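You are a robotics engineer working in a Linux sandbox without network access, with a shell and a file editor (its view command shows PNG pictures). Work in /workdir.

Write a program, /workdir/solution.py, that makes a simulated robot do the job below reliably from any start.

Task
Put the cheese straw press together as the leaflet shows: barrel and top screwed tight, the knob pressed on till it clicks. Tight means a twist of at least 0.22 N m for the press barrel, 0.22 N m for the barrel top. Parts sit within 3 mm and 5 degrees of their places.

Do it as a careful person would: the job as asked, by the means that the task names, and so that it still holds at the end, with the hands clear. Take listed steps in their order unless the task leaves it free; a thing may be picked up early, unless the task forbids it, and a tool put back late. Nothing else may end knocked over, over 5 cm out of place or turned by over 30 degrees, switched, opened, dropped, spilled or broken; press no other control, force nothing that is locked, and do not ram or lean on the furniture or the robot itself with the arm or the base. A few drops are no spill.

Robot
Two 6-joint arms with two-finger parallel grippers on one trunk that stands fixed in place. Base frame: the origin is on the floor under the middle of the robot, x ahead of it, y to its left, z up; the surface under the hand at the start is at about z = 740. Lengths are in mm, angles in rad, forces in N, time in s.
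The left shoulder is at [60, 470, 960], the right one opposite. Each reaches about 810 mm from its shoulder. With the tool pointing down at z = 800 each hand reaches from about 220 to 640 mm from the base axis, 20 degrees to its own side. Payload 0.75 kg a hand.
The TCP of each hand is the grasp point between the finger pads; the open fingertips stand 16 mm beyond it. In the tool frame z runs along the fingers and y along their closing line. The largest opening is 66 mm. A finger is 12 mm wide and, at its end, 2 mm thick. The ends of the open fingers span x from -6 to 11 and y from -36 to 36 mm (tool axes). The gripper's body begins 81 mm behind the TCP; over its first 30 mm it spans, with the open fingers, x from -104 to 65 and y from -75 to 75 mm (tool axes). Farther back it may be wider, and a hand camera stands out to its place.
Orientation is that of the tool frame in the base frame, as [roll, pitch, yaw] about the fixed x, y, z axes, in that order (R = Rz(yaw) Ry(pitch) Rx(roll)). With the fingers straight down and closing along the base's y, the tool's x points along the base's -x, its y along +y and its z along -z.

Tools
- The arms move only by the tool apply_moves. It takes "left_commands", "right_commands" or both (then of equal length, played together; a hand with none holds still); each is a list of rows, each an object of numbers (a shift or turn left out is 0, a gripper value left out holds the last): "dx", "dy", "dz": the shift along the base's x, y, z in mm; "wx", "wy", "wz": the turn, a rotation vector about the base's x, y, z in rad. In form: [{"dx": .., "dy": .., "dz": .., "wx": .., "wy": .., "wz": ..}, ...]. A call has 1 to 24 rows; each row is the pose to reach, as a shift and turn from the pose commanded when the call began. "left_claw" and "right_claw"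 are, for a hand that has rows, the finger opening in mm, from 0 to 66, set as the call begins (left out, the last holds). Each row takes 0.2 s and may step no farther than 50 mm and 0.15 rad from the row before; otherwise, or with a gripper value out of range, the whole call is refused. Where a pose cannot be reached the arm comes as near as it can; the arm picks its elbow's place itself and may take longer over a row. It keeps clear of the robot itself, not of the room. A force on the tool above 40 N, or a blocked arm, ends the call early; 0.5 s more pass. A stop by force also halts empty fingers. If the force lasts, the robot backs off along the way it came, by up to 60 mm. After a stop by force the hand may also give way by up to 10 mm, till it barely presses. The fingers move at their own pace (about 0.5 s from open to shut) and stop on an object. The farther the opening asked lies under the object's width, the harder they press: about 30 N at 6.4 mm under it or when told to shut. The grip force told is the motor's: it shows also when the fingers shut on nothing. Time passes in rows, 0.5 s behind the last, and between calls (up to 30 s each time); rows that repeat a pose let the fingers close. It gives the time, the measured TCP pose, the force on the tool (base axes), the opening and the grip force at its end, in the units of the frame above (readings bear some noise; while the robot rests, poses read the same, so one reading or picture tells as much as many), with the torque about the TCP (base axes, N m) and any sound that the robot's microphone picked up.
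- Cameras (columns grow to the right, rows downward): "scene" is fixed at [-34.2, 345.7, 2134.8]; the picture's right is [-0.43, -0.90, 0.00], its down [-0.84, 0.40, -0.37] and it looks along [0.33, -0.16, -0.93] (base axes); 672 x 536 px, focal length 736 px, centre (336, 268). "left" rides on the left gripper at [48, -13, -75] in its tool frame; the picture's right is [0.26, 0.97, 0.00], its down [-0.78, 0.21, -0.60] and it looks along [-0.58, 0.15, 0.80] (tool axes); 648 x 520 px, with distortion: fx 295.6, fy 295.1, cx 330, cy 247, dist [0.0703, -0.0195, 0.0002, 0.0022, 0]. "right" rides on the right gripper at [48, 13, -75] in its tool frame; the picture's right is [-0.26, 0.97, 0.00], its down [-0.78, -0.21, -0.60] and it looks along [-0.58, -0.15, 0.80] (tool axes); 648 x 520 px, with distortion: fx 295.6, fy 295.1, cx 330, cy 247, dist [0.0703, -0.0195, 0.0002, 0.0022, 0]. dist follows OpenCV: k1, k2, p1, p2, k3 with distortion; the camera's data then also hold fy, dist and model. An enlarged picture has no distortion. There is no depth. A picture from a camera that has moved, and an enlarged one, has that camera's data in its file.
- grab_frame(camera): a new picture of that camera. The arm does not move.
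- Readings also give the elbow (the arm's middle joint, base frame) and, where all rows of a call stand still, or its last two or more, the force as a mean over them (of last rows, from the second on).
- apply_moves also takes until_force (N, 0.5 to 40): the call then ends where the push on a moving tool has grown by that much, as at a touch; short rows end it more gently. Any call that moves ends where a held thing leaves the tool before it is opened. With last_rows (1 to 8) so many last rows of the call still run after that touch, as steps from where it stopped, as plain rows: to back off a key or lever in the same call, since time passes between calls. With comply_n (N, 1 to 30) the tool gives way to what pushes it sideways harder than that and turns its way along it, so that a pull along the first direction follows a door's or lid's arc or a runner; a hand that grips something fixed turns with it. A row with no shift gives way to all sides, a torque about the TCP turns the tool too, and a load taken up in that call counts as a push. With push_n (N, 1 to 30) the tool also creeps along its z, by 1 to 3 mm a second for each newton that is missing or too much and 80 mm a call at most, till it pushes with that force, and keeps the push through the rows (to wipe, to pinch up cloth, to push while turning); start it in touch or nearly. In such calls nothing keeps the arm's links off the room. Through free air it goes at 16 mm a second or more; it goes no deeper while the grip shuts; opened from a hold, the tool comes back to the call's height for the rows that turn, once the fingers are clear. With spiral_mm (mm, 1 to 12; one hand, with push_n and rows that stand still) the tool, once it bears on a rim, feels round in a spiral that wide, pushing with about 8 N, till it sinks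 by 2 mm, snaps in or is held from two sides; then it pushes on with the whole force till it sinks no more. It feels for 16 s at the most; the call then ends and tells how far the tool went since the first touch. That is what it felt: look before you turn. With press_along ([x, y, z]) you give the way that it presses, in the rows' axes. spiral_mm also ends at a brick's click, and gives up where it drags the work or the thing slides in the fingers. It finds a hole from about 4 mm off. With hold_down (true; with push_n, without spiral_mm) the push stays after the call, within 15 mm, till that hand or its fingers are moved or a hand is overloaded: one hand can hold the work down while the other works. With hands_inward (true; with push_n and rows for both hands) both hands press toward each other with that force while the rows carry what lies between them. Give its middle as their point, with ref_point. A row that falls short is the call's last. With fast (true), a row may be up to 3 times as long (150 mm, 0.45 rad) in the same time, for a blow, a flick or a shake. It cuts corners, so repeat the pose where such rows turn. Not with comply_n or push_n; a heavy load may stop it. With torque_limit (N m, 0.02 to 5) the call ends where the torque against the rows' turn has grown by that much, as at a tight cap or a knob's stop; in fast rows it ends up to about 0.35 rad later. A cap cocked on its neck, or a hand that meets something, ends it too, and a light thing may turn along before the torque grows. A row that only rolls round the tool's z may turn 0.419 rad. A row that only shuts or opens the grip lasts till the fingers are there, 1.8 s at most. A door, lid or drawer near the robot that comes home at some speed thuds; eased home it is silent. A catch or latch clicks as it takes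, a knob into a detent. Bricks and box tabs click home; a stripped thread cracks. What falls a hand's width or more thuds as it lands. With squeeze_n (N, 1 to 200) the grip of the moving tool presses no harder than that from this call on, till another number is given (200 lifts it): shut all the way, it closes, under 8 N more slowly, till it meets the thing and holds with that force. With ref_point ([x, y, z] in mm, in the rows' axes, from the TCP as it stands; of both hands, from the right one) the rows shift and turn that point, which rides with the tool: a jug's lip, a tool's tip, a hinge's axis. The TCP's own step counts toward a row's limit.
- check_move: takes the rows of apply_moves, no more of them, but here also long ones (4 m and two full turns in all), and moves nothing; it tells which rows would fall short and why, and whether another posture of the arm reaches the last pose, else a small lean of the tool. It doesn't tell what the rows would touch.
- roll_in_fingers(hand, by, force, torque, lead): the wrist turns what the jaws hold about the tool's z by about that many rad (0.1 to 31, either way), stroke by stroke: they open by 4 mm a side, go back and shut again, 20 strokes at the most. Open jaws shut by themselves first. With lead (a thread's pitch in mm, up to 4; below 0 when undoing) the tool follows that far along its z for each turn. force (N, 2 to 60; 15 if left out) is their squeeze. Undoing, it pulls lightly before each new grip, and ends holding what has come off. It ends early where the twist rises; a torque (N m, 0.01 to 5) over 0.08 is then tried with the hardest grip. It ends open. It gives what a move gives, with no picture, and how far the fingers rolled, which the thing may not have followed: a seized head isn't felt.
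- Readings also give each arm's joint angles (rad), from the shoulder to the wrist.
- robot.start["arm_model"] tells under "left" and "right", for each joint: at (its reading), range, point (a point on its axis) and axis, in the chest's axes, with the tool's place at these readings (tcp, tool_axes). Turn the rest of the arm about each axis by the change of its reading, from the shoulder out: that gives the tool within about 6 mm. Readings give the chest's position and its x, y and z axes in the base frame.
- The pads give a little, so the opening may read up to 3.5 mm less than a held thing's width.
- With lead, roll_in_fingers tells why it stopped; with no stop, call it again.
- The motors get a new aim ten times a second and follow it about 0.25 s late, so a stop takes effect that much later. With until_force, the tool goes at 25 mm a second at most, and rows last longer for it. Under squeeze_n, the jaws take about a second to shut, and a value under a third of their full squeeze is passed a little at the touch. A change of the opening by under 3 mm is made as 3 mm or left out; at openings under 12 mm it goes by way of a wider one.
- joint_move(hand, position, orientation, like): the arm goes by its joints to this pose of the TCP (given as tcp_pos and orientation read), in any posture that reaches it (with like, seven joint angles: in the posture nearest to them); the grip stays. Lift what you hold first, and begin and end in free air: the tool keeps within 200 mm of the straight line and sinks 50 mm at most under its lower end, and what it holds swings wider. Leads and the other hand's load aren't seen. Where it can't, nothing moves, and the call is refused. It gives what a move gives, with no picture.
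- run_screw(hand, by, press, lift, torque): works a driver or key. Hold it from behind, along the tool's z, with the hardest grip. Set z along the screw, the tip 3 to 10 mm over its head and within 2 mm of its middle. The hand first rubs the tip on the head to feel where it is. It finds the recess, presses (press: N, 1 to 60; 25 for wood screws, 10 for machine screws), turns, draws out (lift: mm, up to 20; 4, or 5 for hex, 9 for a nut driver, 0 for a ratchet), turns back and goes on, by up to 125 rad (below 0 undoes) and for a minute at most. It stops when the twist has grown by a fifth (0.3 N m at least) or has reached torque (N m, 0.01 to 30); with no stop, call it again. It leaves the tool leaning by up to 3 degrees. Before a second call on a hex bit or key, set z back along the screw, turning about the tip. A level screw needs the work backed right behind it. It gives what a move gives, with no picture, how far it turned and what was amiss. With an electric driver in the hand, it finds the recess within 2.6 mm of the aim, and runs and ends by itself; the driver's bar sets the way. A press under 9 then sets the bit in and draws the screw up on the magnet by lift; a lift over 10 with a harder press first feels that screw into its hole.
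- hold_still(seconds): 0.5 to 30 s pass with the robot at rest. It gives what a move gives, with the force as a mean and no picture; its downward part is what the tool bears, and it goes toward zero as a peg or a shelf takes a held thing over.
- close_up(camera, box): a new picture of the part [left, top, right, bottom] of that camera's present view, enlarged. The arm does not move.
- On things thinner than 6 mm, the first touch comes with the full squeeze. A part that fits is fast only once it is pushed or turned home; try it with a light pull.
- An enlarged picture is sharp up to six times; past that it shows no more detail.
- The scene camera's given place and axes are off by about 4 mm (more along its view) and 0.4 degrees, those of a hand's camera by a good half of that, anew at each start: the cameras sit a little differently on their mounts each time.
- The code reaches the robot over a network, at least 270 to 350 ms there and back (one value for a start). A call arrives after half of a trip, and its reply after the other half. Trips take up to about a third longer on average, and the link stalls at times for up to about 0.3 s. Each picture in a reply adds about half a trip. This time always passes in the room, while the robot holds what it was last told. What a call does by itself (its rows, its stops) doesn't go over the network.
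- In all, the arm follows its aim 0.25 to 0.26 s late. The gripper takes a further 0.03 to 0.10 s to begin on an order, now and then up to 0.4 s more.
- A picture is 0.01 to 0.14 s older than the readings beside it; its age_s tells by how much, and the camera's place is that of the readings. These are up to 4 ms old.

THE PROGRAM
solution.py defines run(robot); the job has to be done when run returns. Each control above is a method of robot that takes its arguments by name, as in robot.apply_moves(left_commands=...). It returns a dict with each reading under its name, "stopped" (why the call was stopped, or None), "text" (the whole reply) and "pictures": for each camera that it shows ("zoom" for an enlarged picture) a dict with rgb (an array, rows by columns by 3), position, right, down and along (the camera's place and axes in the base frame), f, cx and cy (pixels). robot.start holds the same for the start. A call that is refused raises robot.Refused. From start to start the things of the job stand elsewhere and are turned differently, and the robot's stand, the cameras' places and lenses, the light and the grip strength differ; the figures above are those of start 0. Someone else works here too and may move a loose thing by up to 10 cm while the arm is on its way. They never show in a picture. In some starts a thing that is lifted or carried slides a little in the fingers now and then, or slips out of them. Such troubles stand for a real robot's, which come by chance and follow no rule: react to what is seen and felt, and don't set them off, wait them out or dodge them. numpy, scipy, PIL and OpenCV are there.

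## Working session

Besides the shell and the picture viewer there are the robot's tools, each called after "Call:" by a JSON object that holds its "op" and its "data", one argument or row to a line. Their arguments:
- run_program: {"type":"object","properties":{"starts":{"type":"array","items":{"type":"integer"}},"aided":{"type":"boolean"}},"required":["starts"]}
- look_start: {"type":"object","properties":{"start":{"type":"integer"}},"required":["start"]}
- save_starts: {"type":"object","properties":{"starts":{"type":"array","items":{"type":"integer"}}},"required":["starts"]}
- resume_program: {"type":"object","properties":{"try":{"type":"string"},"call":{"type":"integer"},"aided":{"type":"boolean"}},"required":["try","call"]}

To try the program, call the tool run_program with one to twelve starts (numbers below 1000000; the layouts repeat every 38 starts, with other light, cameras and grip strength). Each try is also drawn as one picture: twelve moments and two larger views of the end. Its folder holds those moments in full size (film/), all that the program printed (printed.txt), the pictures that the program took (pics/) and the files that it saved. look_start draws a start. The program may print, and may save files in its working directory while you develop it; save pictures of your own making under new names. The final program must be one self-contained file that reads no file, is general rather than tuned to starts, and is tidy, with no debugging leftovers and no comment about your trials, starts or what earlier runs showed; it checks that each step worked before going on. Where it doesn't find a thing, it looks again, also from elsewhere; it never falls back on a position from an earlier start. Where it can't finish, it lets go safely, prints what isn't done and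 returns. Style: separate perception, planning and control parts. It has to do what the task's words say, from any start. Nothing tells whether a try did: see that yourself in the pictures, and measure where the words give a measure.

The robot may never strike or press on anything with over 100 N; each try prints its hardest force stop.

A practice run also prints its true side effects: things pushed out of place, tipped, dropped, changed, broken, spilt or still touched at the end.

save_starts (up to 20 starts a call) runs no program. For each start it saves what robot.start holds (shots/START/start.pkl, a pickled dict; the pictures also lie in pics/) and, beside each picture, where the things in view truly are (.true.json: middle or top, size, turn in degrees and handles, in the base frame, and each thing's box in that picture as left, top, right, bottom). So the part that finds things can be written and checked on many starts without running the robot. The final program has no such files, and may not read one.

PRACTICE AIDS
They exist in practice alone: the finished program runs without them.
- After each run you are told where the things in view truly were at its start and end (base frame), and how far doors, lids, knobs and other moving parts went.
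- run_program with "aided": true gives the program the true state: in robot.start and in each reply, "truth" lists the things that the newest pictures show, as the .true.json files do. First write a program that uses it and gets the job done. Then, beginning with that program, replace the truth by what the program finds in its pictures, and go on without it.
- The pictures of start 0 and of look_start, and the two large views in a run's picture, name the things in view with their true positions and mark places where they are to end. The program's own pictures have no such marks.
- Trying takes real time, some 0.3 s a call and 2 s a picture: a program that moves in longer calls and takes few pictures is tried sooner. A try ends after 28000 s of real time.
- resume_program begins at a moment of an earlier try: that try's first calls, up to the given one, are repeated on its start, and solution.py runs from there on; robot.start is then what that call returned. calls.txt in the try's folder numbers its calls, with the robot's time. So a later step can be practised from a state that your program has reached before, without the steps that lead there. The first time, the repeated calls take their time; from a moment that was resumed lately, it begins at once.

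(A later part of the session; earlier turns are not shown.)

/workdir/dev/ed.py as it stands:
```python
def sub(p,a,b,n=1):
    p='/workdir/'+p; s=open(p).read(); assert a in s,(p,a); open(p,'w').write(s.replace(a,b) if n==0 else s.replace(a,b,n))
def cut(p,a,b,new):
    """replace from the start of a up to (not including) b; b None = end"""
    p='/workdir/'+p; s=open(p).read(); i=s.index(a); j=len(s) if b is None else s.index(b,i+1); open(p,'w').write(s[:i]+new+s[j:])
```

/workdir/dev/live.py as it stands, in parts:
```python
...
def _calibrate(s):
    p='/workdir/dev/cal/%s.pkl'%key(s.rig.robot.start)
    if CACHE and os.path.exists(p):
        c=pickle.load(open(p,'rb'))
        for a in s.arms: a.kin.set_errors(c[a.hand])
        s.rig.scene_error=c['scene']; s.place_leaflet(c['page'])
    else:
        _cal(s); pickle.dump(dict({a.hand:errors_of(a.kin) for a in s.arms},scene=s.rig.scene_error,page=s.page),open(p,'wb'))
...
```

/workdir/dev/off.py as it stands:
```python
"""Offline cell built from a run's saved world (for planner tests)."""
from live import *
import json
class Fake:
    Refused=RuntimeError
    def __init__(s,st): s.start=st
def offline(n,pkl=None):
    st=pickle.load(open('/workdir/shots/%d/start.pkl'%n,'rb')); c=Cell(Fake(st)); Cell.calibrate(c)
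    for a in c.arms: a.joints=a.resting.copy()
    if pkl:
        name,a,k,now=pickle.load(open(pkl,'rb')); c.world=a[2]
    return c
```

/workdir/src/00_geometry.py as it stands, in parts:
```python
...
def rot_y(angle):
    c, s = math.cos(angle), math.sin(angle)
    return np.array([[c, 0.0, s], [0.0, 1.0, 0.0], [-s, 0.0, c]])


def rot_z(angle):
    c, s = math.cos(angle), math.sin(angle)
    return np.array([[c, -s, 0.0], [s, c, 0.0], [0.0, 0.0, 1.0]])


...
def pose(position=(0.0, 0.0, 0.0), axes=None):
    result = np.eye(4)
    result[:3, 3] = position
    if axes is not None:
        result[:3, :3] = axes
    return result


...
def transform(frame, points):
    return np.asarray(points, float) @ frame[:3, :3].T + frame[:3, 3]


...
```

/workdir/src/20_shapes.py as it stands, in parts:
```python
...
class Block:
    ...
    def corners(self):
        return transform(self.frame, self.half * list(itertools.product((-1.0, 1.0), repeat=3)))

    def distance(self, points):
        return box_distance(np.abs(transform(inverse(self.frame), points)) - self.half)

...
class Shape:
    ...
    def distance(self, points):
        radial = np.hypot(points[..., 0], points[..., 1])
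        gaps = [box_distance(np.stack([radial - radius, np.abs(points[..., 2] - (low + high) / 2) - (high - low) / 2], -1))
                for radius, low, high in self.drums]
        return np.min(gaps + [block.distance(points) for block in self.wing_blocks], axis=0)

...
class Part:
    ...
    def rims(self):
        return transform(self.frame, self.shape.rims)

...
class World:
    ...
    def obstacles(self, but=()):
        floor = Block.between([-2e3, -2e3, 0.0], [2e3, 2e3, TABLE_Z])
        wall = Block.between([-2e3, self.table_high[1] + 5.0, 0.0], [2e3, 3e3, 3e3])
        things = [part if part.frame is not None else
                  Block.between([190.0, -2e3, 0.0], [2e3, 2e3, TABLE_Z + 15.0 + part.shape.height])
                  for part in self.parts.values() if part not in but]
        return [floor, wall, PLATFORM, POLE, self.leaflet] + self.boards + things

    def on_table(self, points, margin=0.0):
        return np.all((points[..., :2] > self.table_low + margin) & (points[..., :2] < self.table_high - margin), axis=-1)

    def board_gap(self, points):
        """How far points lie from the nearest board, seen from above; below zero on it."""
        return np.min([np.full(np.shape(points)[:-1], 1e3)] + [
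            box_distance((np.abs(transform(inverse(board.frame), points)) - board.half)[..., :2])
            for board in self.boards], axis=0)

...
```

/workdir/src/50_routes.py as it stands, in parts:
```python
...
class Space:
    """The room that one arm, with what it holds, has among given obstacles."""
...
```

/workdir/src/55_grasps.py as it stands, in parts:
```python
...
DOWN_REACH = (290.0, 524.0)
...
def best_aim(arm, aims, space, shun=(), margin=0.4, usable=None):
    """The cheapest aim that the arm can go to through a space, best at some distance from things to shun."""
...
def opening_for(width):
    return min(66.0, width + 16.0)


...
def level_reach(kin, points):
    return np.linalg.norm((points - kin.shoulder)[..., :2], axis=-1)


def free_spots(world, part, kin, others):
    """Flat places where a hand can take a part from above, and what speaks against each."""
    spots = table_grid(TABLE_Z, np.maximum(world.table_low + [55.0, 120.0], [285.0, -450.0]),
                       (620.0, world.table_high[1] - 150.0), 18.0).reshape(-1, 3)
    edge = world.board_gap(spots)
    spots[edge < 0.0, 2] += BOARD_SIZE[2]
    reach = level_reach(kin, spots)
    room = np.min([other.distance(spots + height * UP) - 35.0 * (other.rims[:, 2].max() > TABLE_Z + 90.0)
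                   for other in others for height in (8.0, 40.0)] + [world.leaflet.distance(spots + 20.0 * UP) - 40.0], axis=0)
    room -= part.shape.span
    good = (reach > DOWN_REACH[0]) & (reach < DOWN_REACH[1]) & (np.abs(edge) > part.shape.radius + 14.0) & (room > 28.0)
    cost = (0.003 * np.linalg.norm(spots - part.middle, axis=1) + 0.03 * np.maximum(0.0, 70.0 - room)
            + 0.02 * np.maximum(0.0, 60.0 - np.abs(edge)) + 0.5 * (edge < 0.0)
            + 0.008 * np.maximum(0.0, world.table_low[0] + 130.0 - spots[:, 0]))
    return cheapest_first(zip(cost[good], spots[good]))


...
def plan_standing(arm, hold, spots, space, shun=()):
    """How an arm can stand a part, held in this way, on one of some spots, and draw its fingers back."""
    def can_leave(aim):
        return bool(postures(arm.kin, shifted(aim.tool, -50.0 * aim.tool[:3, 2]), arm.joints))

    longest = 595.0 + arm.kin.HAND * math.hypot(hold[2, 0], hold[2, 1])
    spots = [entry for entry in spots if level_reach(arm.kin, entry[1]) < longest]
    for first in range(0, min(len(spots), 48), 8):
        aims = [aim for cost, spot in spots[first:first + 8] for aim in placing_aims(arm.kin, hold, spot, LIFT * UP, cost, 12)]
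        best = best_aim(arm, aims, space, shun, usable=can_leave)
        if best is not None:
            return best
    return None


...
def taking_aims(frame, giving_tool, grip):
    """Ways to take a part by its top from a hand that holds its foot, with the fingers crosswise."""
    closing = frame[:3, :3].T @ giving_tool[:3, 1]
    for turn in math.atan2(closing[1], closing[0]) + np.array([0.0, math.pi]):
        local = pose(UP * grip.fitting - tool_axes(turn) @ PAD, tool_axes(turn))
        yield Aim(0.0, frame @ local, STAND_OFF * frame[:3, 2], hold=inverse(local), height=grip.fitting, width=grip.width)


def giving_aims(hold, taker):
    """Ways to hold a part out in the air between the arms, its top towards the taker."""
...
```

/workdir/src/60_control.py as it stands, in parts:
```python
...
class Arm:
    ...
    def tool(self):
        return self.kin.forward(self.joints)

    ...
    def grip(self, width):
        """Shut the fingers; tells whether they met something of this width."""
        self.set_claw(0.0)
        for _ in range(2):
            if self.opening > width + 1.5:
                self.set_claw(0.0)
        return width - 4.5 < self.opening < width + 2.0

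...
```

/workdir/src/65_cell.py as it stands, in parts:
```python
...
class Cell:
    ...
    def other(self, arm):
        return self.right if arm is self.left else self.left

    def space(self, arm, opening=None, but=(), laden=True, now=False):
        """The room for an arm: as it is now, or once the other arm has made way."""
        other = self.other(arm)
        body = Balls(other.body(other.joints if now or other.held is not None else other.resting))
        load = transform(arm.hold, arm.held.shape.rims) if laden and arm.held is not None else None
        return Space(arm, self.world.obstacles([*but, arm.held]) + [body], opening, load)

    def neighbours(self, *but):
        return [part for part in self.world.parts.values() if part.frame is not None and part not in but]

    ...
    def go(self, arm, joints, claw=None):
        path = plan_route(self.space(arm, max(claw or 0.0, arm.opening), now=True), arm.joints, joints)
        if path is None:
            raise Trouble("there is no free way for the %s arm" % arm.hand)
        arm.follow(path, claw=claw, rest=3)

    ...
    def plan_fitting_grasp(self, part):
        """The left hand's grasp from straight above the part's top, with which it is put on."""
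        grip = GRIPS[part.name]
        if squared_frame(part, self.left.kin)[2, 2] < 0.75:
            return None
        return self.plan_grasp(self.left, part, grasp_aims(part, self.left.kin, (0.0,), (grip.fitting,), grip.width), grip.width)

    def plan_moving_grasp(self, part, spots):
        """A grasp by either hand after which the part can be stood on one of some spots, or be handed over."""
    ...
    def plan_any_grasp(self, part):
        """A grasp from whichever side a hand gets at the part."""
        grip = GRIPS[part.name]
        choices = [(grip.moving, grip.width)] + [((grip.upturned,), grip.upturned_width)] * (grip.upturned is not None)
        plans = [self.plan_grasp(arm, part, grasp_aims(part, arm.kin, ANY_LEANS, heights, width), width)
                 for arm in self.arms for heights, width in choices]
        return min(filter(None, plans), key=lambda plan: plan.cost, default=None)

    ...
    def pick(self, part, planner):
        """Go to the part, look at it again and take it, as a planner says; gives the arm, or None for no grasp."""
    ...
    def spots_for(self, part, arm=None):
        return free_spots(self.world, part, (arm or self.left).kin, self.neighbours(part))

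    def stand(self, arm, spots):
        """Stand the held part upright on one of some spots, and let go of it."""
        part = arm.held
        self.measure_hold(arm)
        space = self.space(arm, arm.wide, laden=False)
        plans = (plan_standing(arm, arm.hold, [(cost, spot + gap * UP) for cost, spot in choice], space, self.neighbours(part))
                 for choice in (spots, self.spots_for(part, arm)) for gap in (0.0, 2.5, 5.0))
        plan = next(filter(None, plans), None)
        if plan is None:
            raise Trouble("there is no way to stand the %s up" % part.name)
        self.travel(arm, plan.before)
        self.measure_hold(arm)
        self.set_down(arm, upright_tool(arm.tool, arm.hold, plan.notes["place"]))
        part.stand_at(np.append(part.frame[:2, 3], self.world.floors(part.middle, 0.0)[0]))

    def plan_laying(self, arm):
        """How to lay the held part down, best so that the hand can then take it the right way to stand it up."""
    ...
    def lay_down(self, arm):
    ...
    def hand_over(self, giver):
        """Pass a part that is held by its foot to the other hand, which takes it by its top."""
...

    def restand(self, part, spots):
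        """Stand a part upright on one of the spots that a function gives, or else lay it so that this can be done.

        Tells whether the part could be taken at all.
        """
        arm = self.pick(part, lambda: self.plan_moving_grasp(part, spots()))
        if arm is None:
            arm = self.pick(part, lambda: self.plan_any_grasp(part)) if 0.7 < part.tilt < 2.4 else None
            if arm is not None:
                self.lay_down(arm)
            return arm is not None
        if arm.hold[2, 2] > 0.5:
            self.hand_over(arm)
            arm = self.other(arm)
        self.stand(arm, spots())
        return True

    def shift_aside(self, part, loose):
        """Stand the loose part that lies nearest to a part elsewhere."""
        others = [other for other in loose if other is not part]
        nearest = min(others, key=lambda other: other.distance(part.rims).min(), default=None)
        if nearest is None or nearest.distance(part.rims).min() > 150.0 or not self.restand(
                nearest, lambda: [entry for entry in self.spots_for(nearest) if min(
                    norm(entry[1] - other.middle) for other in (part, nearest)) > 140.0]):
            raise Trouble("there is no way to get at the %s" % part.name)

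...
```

```bash
cd /workdir && cat > dev/rnd.py <<'E'
from off import *
import live,copy,collections
live.log=lambda *a:None
def worlds():
    out={}
    for d in sorted(glob.glob('/workdir/runs/02[5-9]_start*')):
        f=sorted(glob.glob(d+'/fits/*refit*'))
        if f: out[int(d.split('start')[1])]=f[0]
    return out
def chain(c,part):
    steps=[]
    for k in range(5):
        for a in c.arms: a.joints=a.resting.copy(); a.held=None
        if c.plan_fitting_grasp(part): return steps+['fit']
        pl=c.plan_moving_grasp(part,c.spots_for(part))
        if pl:
            arm=pl.arm; arm.wide=opening_for(pl.notes['width']); arm.hold=pl.notes['hold']; arm.held=part; arm.joints=pl.before
            if arm.hold[2,2]>0.5:
                taker=c.other(arm); grip=GRIPS[part.name]; taker.wide=opening_for(grip.width)
                pt=lambda frame,tool: best_aim(taker, taking_aims(frame, tool, grip), Space(taker, c.world.obstacles([part]), taker.wide))
                p=best_aim(arm, giving_aims(arm.hold, taker), c.space(arm), margin=30.0, usable=lambda aim: pt(aim.notes["frame"], aim.tool) is not None)
                if p is None: return steps+['NOHAND']
                g=pt(p.notes['frame'],p.tool); arm.held=None; arm.joints=arm.resting.copy(); arm=taker; arm.held=part; arm.hold=g.notes['hold']; arm.joints=g.before; steps.append('hand')
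            sp=c.space(arm,arm.wide,laden=False)
            q=plan_standing(arm,arm.hold,c.spots_for(part),sp,c.neighbours(part)) or plan_standing(arm,arm.hold,c.spots_for(part,arm),sp,c.neighbours(part))
            if q is None: return steps+['NOSTAND']
            part.frame=q.tool@arm.hold; steps.append('stand'+arm.hand[0]); continue
        pl=c.plan_any_grasp(part) if 0.7<part.tilt<2.4 else None
        if pl is None: return steps+['NOGRASP']
        arm=pl.arm; arm.wide=opening_for(pl.notes['width']); arm.hold=pl.notes['hold']; arm.held=part; arm.joints=pl.before
        q=c.plan_laying(arm)
        if q is None: return steps+['NOLAY']
        part.frame=q.notes['laid'].frame; steps.append('lay'+arm.hand[0])
    return steps+['LOOP']
def trial(c,base,rng,name=None,tilt=None):
    c.world=copy.deepcopy(base); name=name or rng.choice(list(SHAPES)); part=c.world.parts[name]; sh=part.shape
    opts={'ring':[0,math.pi,sh.lying],'die':[0,math.pi],'barrel':[0,math.pi,sh.lying,sh.lying],'plunger':[0,sh.lying,sh.lying],'yoke':[0],'top':[0,math.pi],'collar':[0,sh.lying],'knob':[0,math.pi,sh.lying]}[name]
    t=rng.choice(opts) if tilt is None else tilt
    for _ in range(200):
        spot=np.array([rng.uniform(280,660),rng.uniform(-330,740),0]); 
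        if min(level_reach(a.kin,spot) for a in c.arms)>740: continue
        ax=rot_z(rng.uniform(0,6.28))@rot_y(t); fl=TABLE_Z+10*(c.world.board_gap(spot)<0)
        part.frame=pose([spot[0],spot[1],fl-(sh.rims@ax[2]).min()],ax); r=part.rims
        e=c.world.board_gap(r)
        if (e.min()<0)!=(e.max()<0) or not c.world.on_table(r,20).all(): continue
        if min(o.distance(r).min() for o in c.neighbours(part)+[c.world.leaflet])<25: continue
        return part
if __name__=='__main__':
    seed=int(sys.argv[1]); rng=np.random.default_rng(seed); W=worlds(); cnt=collections.Counter(); t0=time.time()
    while time.time()-t0<float(sys.argv[2]):
        n=rng.choice(list(W)); c=offline(n,W[n]); base=c.world
        for k in range(4):
            part=trial(c,base,rng,*(sys.argv[3:4]))
            if part is None: continue
            f=part.frame.copy(); tl=math.degrees(part.tilt); near=min(c.neighbours(part),key=lambda o:o.distance(part.rims).min())
            desc='%d %s T%.0f at %s dir %.0f reach %.0f near %s %.0f leaflet %.0f'%(n,part.name,tl,f[:2,3].round(),math.degrees(math.atan2(f[1,2],f[0,2])),min(level_reach(a.kin,f[:3,3]) for a in c.arms),near.name,near.distance(part.rims).min(),c.world.leaflet.distance(part.rims).min())
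            s=chain(c,part); cnt[(part.name,round(tl),s[-1]=='fit')]+=1
            if s[-1]!='fit' or len(s)>3:
                live._print(desc,s); os.makedirs('/tmp/rnd',exist_ok=True)
    live._print(sorted(cnt.items()))
E
(python dev/rnd.py 1 240 > /tmp/r1.txt 2>&1 &) ; python dev/rnd.py 2 240 > /tmp/r2.txt 2>&1; sleep 8; cat /tmp/r1.txt /tmp/r2.txt | sort -k2,3 | cut -c1-900
```

```text
[(('barrel', 0, True), 19), (('barrel', 88, True), 48), (('barrel', 180, False), 2), (('barrel', 180, True), 20), (('collar', 0, True), 33), (('collar', 90, False), 1), (('collar', 90, True), 35), (('die', 0, False), 1), (('die', 0, True), 46), (('die', 180, False), 2), (('die', 180, True), 39), (('knob', 0, True), 28), (('knob', 62, False), 1), (('knob', 62, True), 26), (('knob', 180, True), 21), (('plunger', 0, True), 28), (('plunger', 96, True), 60), (('ring', 0, False), 1), (('ring', 0, True), 32), (('ring', 90, False), 1), (('ring', 90, True), 22), (('ring', 180, False), 2), (('ring', 180, True), 33), (('top', 0, True), 54), (('top', 180, False), 1), (('top', 180, True), 43), (('yoke', 0, False), 3), (('yoke', 0, True), 66)]
[(('barrel', 0, True), 24), (('barrel', 88, False), 3), (('barrel', 88, True), 35), (('barrel', 180, False), 2), (('barrel', 180, True), 18), (('collar', 0, False), 1), (('collar', 0, True), 40), (('collar', 90, False), 2), (('collar', 90, True), 35), (('die', 0, True), 44), (('die', 180, False), 3), (('die', 180, True), 30), (('knob', 0, True), 22), (('knob', 62, True), 17), (('knob', 180, True), 29), (('plunger', 0, True), 21), (('plunger', 96, True), 62), (('ring', 0, True), 25), (('ring', 90, True), 25), (('ring', 180, False), 3), (('ring', 180, True), 25), (('top', 0, False), 1), (('top', 0, True), 39), (('top', 180, False), 2), (('top', 180, True), 27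), (('yoke', 0, False), 6), (('yoke', 0, True), 71)]
0 barrel T180 at [479. 689.] dir 137 reach 476 near yoke 71 leaflet 286 ['hand', 'standr', 'standr', 'fit']
10 barrel T180 at [647. 410.] dir -60 reach 590 near die 166 leaflet 37 ['hand', 'standr', 'standr', 'fit']
10 barrel T180 at [659. 590.] dir 71 reach 611 near yoke 131 leaflet 212 ['hand', 'standr', 'standl', 'fit']
13 barrel T180 at [415.   5.] dir -105 reach 586 near collar 42 leaflet 172 ['hand', 'standr', 'NOGRASP']
13 barrel T180 at [579. 640.] dir -125 reach 546 near yoke 33 leaflet 175 ['hand', 'standr', 'NOGRASP']
13 barrel T180 at [602. 438.] dir 20 reach 543 near top 125 leaflet 65 ['hand', 'standr', 'NOGRASP']
13 barrel T180 at [650. 583.] dir 54 reach 602 near yoke 121 leaflet 89 ['hand', 'standr', 'NOGRASP']
2 barrel T180 at [573. 682.] dir -56 reach 556 near yoke 362 leaflet 302 ['hand', 'standr', 'standr', 'fit']
3 barrel T180 at [628.  49.] dir 150 reach 704 near collar 114 leaflet 30 ['hand', 'standr', 'standr', 'fit']
3 barrel T180 at [634. 525.] dir -174 reach 575 near die 206 leaflet 95 ['hand', 'standr', 'standr', 'fit']
4 barrel T180 at [396. 586.] dir 123 reach 354 near die 38 leaflet 261 ['hand', 'standr', 'standr', 'fit']
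5 barrel T180 at [335. 673.] dir -55 reach 344 near yoke 156 leaflet 368 ['hand', 'standr', 'standr', 'fit']
5 barrel T180 at [556. 599.] dir 18 reach 515 near yoke 43 leaflet 211 ['hand', 'standr', 'standr', 'fit']
7 barrel T180 at [362. 219.] dir -89 reach 391 near die 88 leaflet 364 ['hand', 'standr', 'standr', 'fit']
7 barrel T180 at [405. 257.] dir -17 reach 402 near die 35 leaflet 321 ['hand', 'standr', 'standr', 'fit']
7 barrel T180 at [409. 107.] dir -110 reach 502 near ring 59 leaflet 317 ['hand', 'standr', 'standr', 'fit']
7 barrel T180 at [548. 268.] dir 175 reach 525 near ring 55 leaflet 179 ['hand', 'standr', 'standr', 'fit']
13 barrel T88 at [ 476. -247.] dir 3 reach 471 near plunger 65 leaflet 270 ['layr', 'layr', 'layr', 'layr', 'layr', 'LOOP']
13 barrel T88 at [433. -75.] dir -18 reach 543 near plunger 114 leaflet 156 ['layr', 'layr', 'layr', 'layr', 'layr', 'LOOP']
3 barrel T88 at [646. -68.] dir -36 reach 712 near plunger 142 leaflet 38 ['NOGRASP']
11 collar T0 at [625.   1.] dir 0 reach 736 near ring 102 leaflet 66 ['NOGRASP']
13 collar T90 at [ 586. -206.] dir -163 reach 588 near plunger 155 leaflet 247 ['NOGRASP']
6 collar T90 at [609.  -7.] dir -25 reach 719 near top 51 leaflet 37 ['NOGRASP']
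7 collar T90 at [580. 140.] dir 38 reach 613 near ring 33 leaflet 151 ['NOGRASP']
3 die T0 at [659. -70.] dir 0 reach 721 near plunger 149 leaflet 26 ['NOGRASP']
0 die T180 at [647.  41.] dir -175 reach 727 near knob 54 leaflet 46 ['NOGRASP']
10 die T180 at [285. 185.] dir 57 reach 365 near collar 43 leaflet 358 ['hand', 'standr', 'standr', 'fit']
10 die T180 at [446.  79.] dir 162 reach 551 near ring 32 leaflet 220 ['hand', 'standr', 'standl', 'fit']
10 die T180 at [606. 160.] dir -84 reach 629 near ring 76 leaflet 48 ['hand', 'standr', 'standr', 'fit']
10 die T180 at [611. 714.] dir -54 reach 601 near barrel 104 leaflet 346 ['hand', 'standr', 'standl', 'fit']
13 die T180 at [314. 469.] dir 83 reach 255 near barrel 85 leaflet 353 ['hand', 'standr', 'standr', 'fit']
13 die T180 at [627. 479.] dir -38 reach 568 near top 176 leaflet 50 ['hand', 'standr', 'standr', 'fit']
13 die T180 at [641. -16.] dir -153 reach 737 near collar 189 leaflet 37 ['NOGRASP']
2 die T180 at [330. 595.] dir -140 reach 298 near yoke 222 leaflet 405 ['hand', 'standr', 'standr', 'fit']
2 die T180 at [606. 729.] dir -153 reach 605 near barrel 289 leaflet 338 ['hand', 'standr', 'standr', 'fit']
3 die T180 at [334. 683.] dir -175 reach 347 near yoke 81 leaflet 388 ['hand', 'standr', 'standr', 'fit']
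5 die T180 at [503. 428.] dir -10 reach 448 near yoke 31 leaflet 78 ['hand', 'standr', 'NOGRASP']
5 die T180 at [530. 297.] dir -81 reach 504 near barrel 120 leaflet 31 ['hand', 'standr', 'NOGRASP']
5 die T180 at [542. 610.] dir -142 reach 505 near yoke 46 leaflet 227 ['hand', 'standr', 'NOGRASP']
10 knob T180 at [355. 181.] dir 139 reach 415 near collar 33 leaflet 295 ['hand', 'standr', 'standr', 'fit']
10 knob T180 at [394. 468.] dir -23 reach 334 near yoke 107 leaflet 260 ['hand', 'standr', 'standr', 'fit']
10 knob T180 at [394. 541.] dir 168 reach 341 near yoke 62 leaflet 299 ['hand', 'standr', 'standr', 'fit']
10 knob T180 at [417. 262.] dir -27 reach 414 near ring 71 leaflet 218 ['hand', 'standr', 'standr', 'fit']
13 knob T180 at [355. 266.] dir 76 reach 359 near ring 28 leaflet 271 ['hand', 'standr', 'standr', 'fit']
13 knob T180 at [466. 395.] dir -166 reach 414 near barrel 99 leaflet 192 ['hand', 'standr', 'standr', 'fit']
13 knob T180 at [542. 529.] dir -143 reach 486 near yoke 105 leaflet 150 ['hand', 'standr', 'standr', 'fit']
2 knob T180 at [473. 412.] dir 105 reach 418 near yoke 89 leaflet 210 ['hand', 'standr', 'standr', 'fit']
3 knob T180 at [413. 667.] dir -34 reach 404 near barrel 99 leaflet 326 ['hand', 'standr', 'standr', 'fit']
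5 knob T180 at [358. 618.] dir -154 reach 336 near yoke 107 leaflet 318 ['hand', 'standr', 'standr', 'fit']
5 knob T180 at [470. 418.] dir 39 reach 416 near yoke 36 leaflet 105 ['hand', 'standr', 'standr', 'fit']
8 knob T180 at [381. 660.] dir -152 reach 373 near yoke 181 leaflet 365 ['hand', 'standr', 'standl', 'fit']
6 knob T62 at [ 619. -137.] dir 127 reach 650 near top 71 leaflet 145 ['NOGRASP']
13 ring T0 at [ 519. -310.] dir 0 reach 485 near plunger 105 leaflet 345 ['NOGRASP']
10 ring T180 at [439. 104.] dir -177 reach 529 near collar 69 leaflet 217 ['hand', 'standr', 'standl', 'fit']
13 ring T180 at [383. 734.] dir -43 reach 418 near yoke 43 leaflet 378 ['hand', 'standr', 'NOGRASP']
13 ring T180 at [458. 383.] dir -85 reach 408 near barrel 77 leaflet 188 ['hand', 'standr', 'NOGRASP']
13 ring T180 at [532. 108.] dir -49 reach 596 near collar 55 leaflet 53 ['hand', 'standr', 'NOGRASP']
13 ring T180 at [614. 347.] dir 25 reach 568 near top 49 leaflet 28 ['hand', 'standr', 'NOGRASP']
13 ring T180 at [630. 671.] dir -148 reach 605 near yoke 81 leaflet 172 ['hand', 'standr', 'NOGRASP']
2 ring T180 at [520. 150.] dir -60 reach 561 near top 38 leaflet 210 ['hand', 'standr', 'standr', 'fit']
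3 ring T180 at [486. 201.] dir 74 reach 501 near die 87 leaflet 144 ['hand', 'standr', 'standr', 'fit']
3 ring T180 at [616.   9.] dir 8 reach 720 near collar 111 leaflet 41 ['hand', 'standr', 'standr', 'fit']
5 ring T180 at [397. 219.] dir 94 reach 423 near barrel 52 leaflet 165 ['hand', 'standr', 'standr', 'fit']
7 ring T180 at [420. 445.] dir -117 reach 357 near yoke 28 leaflet 305 ['hand', 'standr', 'standr', 'fit']
7 ring T180 at [446. 527.] dir -36 reach 386 near yoke 50 leaflet 293 ['hand', 'standr', 'standr', 'fit']
7 ring T180 at [629. 602.] dir 119 reach 580 near yoke 86 leaflet 187 ['hand', 'standr', 'standr', 'fit']
8 ring T180 at [324. 231.] dir -72 reach 359 near plunger 97 leaflet 291 ['hand', 'standr', 'standl', 'fit']
8 ring T180 at [346. 611.] dir 158 reach 320 near barrel 162 leaflet 346 ['hand', 'standr', 'standl', 'fit']
8 ring T180 at [484. 333.] dir -165 reach 448 near yoke 78 leaflet 126 ['hand', 'standr', 'standl', 'fit']
13 ring T90 at [ 505. -304.] dir -48 reach 473 near plunger 100 leaflet 349 ['layr', 'layr', 'layr', 'layr', 'layr', 'LOOP']
13 top T0 at [ 647. -304.] dir 0 reach 609 near plunger 222 leaflet 311 ['NOGRASP']
10 top T180 at [651. 426.] dir 31 reach 593 near barrel 92 leaflet 51 ['hand', 'standr', 'standr', 'fit']
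13 top T180 at [337. 594.] dir 160 reach 304 near yoke 53 leaflet 355 ['hand', 'standr', 'standl', 'fit']
13 top T180 at [390. 518.] dir -128 reach 334 near yoke 99 leaflet 285 ['hand', 'standr', 'NOGRASP']
13 top T180 at [445. 336.] dir -159 reach 408 near ring 30 leaflet 190 ['hand', 'standr', 'NOGRASP']
13 top T180 at [456. 371.] dir -100 reach 409 near ring 66 leaflet 188 ['hand', 'standr', 'NOGRASP']
2 top T180 at [647. 732.] dir 15 reach 643 near barrel 288 leaflet 323 ['hand', 'standr', 'standr', 'fit']
7 top T180 at [338. 660.] dir 11 reach 332 near barrel 33 leaflet 447 ['hand', 'standr', 'standr', 'fit']
7 top T180 at [426. 553.] dir -119 reach 371 near barrel 33 leaflet 322 ['hand', 'standr', 'standr', 'fit']
7 top T180 at [481.  81.] dir -113 reach 571 near ring 28 leaflet 243 ['hand', 'standr', 'standr', 'fit']
7 top T180 at [581. 296.] dir 72 reach 546 near ring 93 leaflet 142 ['hand', 'standr', 'standr', 'fit']
7 top T180 at [635. 227.] dir 165 reach 621 near ring 81 leaflet 89 ['hand', 'standr', 'standr', 'fit']
7 top T180 at [637. 271.] dir 86 reach 607 near ring 108 leaflet 87 ['hand', 'standr', 'standr', 'fit']
7 top T180 at [639. 269.] dir -65 reach 609 near ring 108 leaflet 85 ['hand', 'standr', 'standr', 'fit']
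8 top T180 at [360. 638.] dir 6 reach 344 near yoke 171 leaflet 355 ['hand', 'standr', 'standl', 'fit']
11 yoke T0 at [607.  62.] dir 0 reach 683 near ring 48 leaflet 54 ['NOGRASP']
13 yoke T0 at [ 457. -130.] dir 0 reach 523 near plunger 32 leaflet 175 ['NOGRASP']
13 yoke T0 at [ 533. -245.] dir 0 reach 523 near plunger 64 leaflet 279 ['NOGRASP']
2 yoke T0 at [ 500. -156.] dir 0 reach 540 near plunger 26 leaflet 316 ['NOGRASP']
2 yoke T0 at [648. -43.] dir 0 reach 727 near top 67 leaflet 135 ['NOGRASP']
5 yoke T0 at [ 420. -194.] dir 0 reach 450 near collar 53 leaflet 203 ['NOGRASP']
5 yoke T0 at [ 584. -239.] dir 0 reach 568 near collar 95 leaflet 137 ['NOGRASP']
8 yoke T0 at [ 450. -201.] dir 0 reach 474 near knob 50 leaflet 214 ['NOGRASP']
8 yoke T0 at [ 641. -176.] dir 0 reach 651 near top 88 leaflet 83 ['NOGRASP']
```

```bash
cd /workdir && cat > /tmp/e.py <<'E'
import sys; sys.path.insert(0,'/workdir/dev')
from ed import *
sub('src/55_grasps.py','''def free_spots(world, part, kin, others):
    """Flat places where a hand can take a part from above, and what speaks against each."""''','''def free_spots(world, part, kin, others, farthest=DOWN_REACH[1]):
    """Flat and free places for a part, best where a hand can take it from above, and what speaks against each."""''')
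sub('src/55_grasps.py','(reach < DOWN_REACH[1]) & (np.abs(edge)','(reach < farthest) & (np.abs(edge)')
sub('src/55_grasps.py','''            + 0.008 * np.maximum(0.0, world.table_low[0] + 130.0 - spots[:, 0]))''','''            + 0.008 * np.maximum(0.0, world.table_low[0] + 130.0 - spots[:, 0])
            + 0.02 * np.maximum(0.0, reach - DOWN_REACH[1]))''')
sub('src/55_grasps.py','''    for first in range(0, min(len(spots), 48), 8):''','''    spots = spots[:24] + spots[24::len(spots) // 32 + 1]
    for first in range(0, len(spots), 8):''')
sub('src/65_cell.py','''    def stand(self, arm, spots):''','''    def halfway_spots(self, part):
        """Places for a part that is taken towards the left hand in more than one go."""
        kin = self.left.kin
        stands = part.tilt < 0.3 and all(arm.held is not part for arm in self.arms)
        return free_spots(self.world, part, kin, self.neighbours(part), level_reach(kin, part.middle) - 50.0 if stands else 1e3)

    def stand(self, arm, spots):''')
sub('src/65_cell.py','for choice in (spots, self.spots_for(part, arm)) for gap','for choice in (spots, self.halfway_spots(part)) for gap')
cut('src/65_cell.py','    def restand(self, part, spots):','    def shift_aside(','''    def restand(self, part, spots):
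        """Stand a part upright on one of the spots that a function gives, or get a step nearer to that.

        Tells whether the part could be taken at all.
        """
        for choice in (spots, lambda: self.halfway_spots(part)):
            arm = self.pick(part, lambda: self.plan_moving_grasp(part, choice()))
            if arm is not None:
                if arm.hold[2, 2] > 0.5:
                    self.hand_over(arm)
                    arm = self.other(arm)
                self.stand(arm, choice())
                return True
        arm = self.pick(part, lambda: self.plan_any_grasp(part)) if 0.7 < part.tilt < 2.4 else None
        if arm is not None:
            self.lay_down(arm)
        return arm is not None

''')
sub('dev/rnd.py',"        pl=c.plan_moving_grasp(part,c.spots_for(part))\n","        S=c.spots_for(part); pl=c.plan_moving_grasp(part,S)\n        if not pl: S=c.halfway_spots(part); pl=c.plan_moving_grasp(part,S)\n")
sub('dev/rnd.py',"q=plan_standing(arm,arm.hold,c.spots_for(part),sp,c.neighbours(part)) or plan_standing(arm,arm.hold,c.spots_for(part,arm),sp,c.neighbours(part))","q=plan_standing(arm,arm.hold,S,sp,c.neighbours(part)) or plan_standing(arm,arm.hold,c.halfway_spots(part),sp,c.neighbours(part))")
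sub('dev/rnd.py',"or len(s)>3:","or len(s)>4:")
sub('dev/rnd.py',"for k in range(5):","for k in range(6):")
E
python /tmp/e.py; (python dev/rnd.py 1 240 > /tmp/r1.txt 2>&1 &) ; python dev/rnd.py 2 240 > /tmp/r2.txt 2>&1; sleep 8; cat /tmp/r1.txt /tmp/r2.txt | sort -k2,3 | cut -c1-200
```

```text
[(('barrel', 0, True), 19), (('barrel', 88, True), 48), (('barrel', 180, True), 23), (('collar', 0, True), 34), (('collar', 90, False), 1), (('collar', 90, True), 36), (('die', 0, False), 1), (('die',
[(('barrel', 0, True), 27), (('barrel', 88, False), 1), (('barrel', 88, True), 39), (('barrel', 180, True), 20), (('collar', 0, False), 1), (('collar', 0, True), 40), (('collar', 90, False), 2), (('co
3 barrel T88 at [646. -68.] dir -36 reach 712 near plunger 142 leaflet 38 ['NOGRASP']
11 collar T0 at [625.   1.] dir 0 reach 736 near ring 102 leaflet 66 ['NOGRASP']
13 collar T90 at [ 586. -206.] dir -163 reach 588 near plunger 155 leaflet 247 ['NOGRASP']
6 collar T90 at [609.  -7.] dir -25 reach 719 near top 51 leaflet 37 ['NOGRASP']
7 collar T90 at [580. 140.] dir 38 reach 613 near ring 33 leaflet 151 ['NOGRASP']
3 die T0 at [659. -70.] dir 0 reach 721 near plunger 149 leaflet 26 ['NOGRASP']
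0 die T180 at [647.  41.] dir -175 reach 727 near knob 54 leaflet 46 ['NOGRASP']
13 die T180 at [641. -16.] dir -153 reach 737 near collar 189 leaflet 37 ['NOGRASP']
5 die T180 at [503. 428.] dir -10 reach 448 near yoke 31 leaflet 78 ['hand', 'standr', 'standr', 'standl', 'fit']
5 die T180 at [530. 297.] dir -81 reach 504 near barrel 120 leaflet 31 ['hand', 'standr', 'standr', 'standl', 'fit']
5 die T180 at [542. 610.] dir -142 reach 505 near yoke 46 leaflet 227 ['hand', 'standr', 'standr', 'standl', 'fit']
6 knob T62 at [ 619. -137.] dir 127 reach 650 near top 71 leaflet 145 ['NOGRASP']
11 yoke T0 at [607.  62.] dir 0 reach 683 near ring 48 leaflet 54 ['NOGRASP']
2 yoke T0 at [648. -43.] dir 0 reach 727 near top 67 leaflet 135 ['NOGRASP']
5 yoke T0 at [ 420. -194.] dir 0 reach 450 near collar 53 leaflet 203 ['NOGRASP']
5 yoke T0 at [ 584. -239.] dir 0 reach 568 near collar 95 leaflet 137 ['standr', 'NOGRASP']
```

```bash
cd /workdir && cat > dev/rnd2.py <<'E'
from rnd import *
def edge_trial(c,base,rng):
    c.world=copy.deepcopy(base); name=rng.choice(['collar','collar','knob','knob','plunger','barrel','top','die','ring']); part=c.world.parts[name]; sh=part.shape
    for _ in range(500):
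        b=c.world.boards[rng.integers(len(c.world.boards))]; k=rng.integers(2); sg=rng.choice([-1,1])
        loc=np.array([rng.uniform(-1,1)*b.half[0],rng.uniform(-1,1)*b.half[1],0]); loc[k]=sg*b.half[k]
        e=transform(b.frame,loc); out=b.frame[:3,k]*sg; az=math.atan2(out[1],out[0])
        ylo,yhi={'barrel':(150,740),'die':(40,660),'ring':(50,300)}.get(name,(-300,250))
        if not(280<e[0]<630 and ylo<e[1]<yhi and min(level_reach(a.kin,e) for a in c.arms)<730): continue
        R={'knob':11}.get(name,sh.corners[sh.corners[:,1]<1.2,0].max())
        if name in('collar','knob','plunger','barrel') and rng.random()<0.65:
            t=sh.lying; ax=rot_z(az+rng.normal()*0.5)@rot_y(t); foot=e+out*rng.uniform(5,40)
            part.frame=pose([foot[0],foot[1],TABLE_Z-(sh.rims@ax[2]).min()],ax)
        else:
            d=rng.uniform(1.2 if R<15 else 1.0,1.9)*R; t=math.asin(10/d)
            if name in('plunger','barrel') and t>0.3: continue
            ax=rot_z(az)@rot_y(t); low=e+out*d*math.cos(t); low[2]=TABLE_Z
            part.frame=pose(low-ax[:,0]*R,ax)
        r=part.rims
        if min(bb.distance(r).min() for bb in c.world.boards)<-1 or not c.world.on_table(r,10).all(): continue
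        if min(o.distance(r).min() for o in c.neighbours(part))<40 or c.world.leaflet.distance(r).min()<5: continue
        return part
seed=int(sys.argv[1]); rng=np.random.default_rng(seed); W=worlds(); cnt=collections.Counter(); t0=time.time()
while time.time()-t0<float(sys.argv[2]):
    n=rng.choice(list(W)); c=offline(n,W[n]); base=c.world
    for k in range(4):
        part=edge_trial(c,base,rng)
        if part is None: continue
        f=part.frame.copy(); tl=math.degrees(part.tilt); near=min(c.neighbours(part),key=lambda o:o.distance(part.rims).min())
        desc='%d %s T%.0f at %s dir %.0f reach %.0f near %s %.0f leaflet %.0f board %.0f'%(n,part.name,tl,f[:2,3].round(),math.degrees(math.atan2(f[1,2],f[0,2])),min(level_reach(a.kin,f[:3,3]) for a in c.arms),near.name,near.distance(part.rims).min(),c.world.leaflet.distance(part.rims).min(),c.world.board_gap(part.rims).min())
        s=chain(c,part); cnt[(part.name,tl>60,s[-1]=='fit')]+=1
        if s[-1]!='fit' or len(s)>4: live._print(desc,s)
live._print('#',' '.join('%s %s %s:%d'%(*k,v) for k,v in sorted(cnt.items())))
E
(python dev/rnd2.py 1 200 > /tmp/r1.txt 2>&1 &) ; python dev/rnd2.py 2 200 > /tmp/r2.txt 2>&1; sleep 8; cat /tmp/r1.txt /tmp/r2.txt | sort -k2,3 | cut -c1-600
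```

```text
# barrel False True:16 barrel True True:19 collar False False:1 collar False True:18 collar True False:3 collar True True:48 die False True:33 knob False True:20 knob True False:1 knob True True:44 plunger False True:13 plunger True True:34 ring False True:17 top False True:41
# barrel False True:9 barrel True True:20 collar False True:30 collar True False:9 collar True True:43 die False True:36 knob False True:27 knob True True:48 plunger False True:11 plunger True False:2 plunger True True:32 ring False True:20 top False True:36
9 collar T35 at [619. -78.] dir -9 reach 682 near plunger 144 leaflet 26 board -7 ['NOGRASP']
10 collar T90 at [561.  56.] dir 72 reach 652 near ring 84 leaflet 117 board 32 ['NOGRASP']
11 collar T90 at [ 636. -128.] dir -37 reach 671 near plunger 72 leaflet 55 board 25 ['NOGRASP']
13 collar T90 at [591.  -9.] dir 32 reach 703 near knob 204 leaflet 44 board -0 ['NOGRASP']
13 collar T90 at [613.  19.] dir 8 reach 714 near knob 209 leaflet 16 board 24 ['NOGRASP']
15 collar T90 at [ 322. -191.] dir 135 reach 382 near plunger 80 leaflet 417 board -0 ['NOGRASP']
15 collar T90 at [534. -65.] dir 127 reach 622 near knob 85 leaflet 178 board 19 ['NOGRASP']
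16 collar T90 at [599. -87.] dir -23 reach 659 near plunger 152 leaflet 31 board 20 ['NOGRASP']
16 collar T90 at [602. -84.] dir -19 reach 664 near plunger 157 leaflet 27 board 24 ['NOGRASP']
2 collar T90 at [ 638. -182.] dir -21 reach 645 near plunger 78 leaflet 218 board 28 ['NOGRASP']
2 collar T90 at [644. -20.] dir -28 reach 737 near top 85 leaflet 150 board 25 ['NOGRASP']
4 collar T90 at [552. -31.] dir 46 reach 663 near knob 44 leaflet 64 board 6 ['NOGRASP']
6 collar T90 at [610.   2.] dir -2 reach 725 near top 59 leaflet 26 board 28 ['NOGRASP']
14 knob T62 at [598.  13.] dir 7 reach 706 near collar 86 leaflet 73 board 10 ['NOGRASP']
13 plunger T96 at [600.  28.] dir -85 reach 699 near collar 140 leaflet 21 board -7 ['NOGRASP']
14 plunger T96 at [623. -44.] dir -1 reach 706 near collar 51 leaflet 21 board 37 ['NOGRASP']
```

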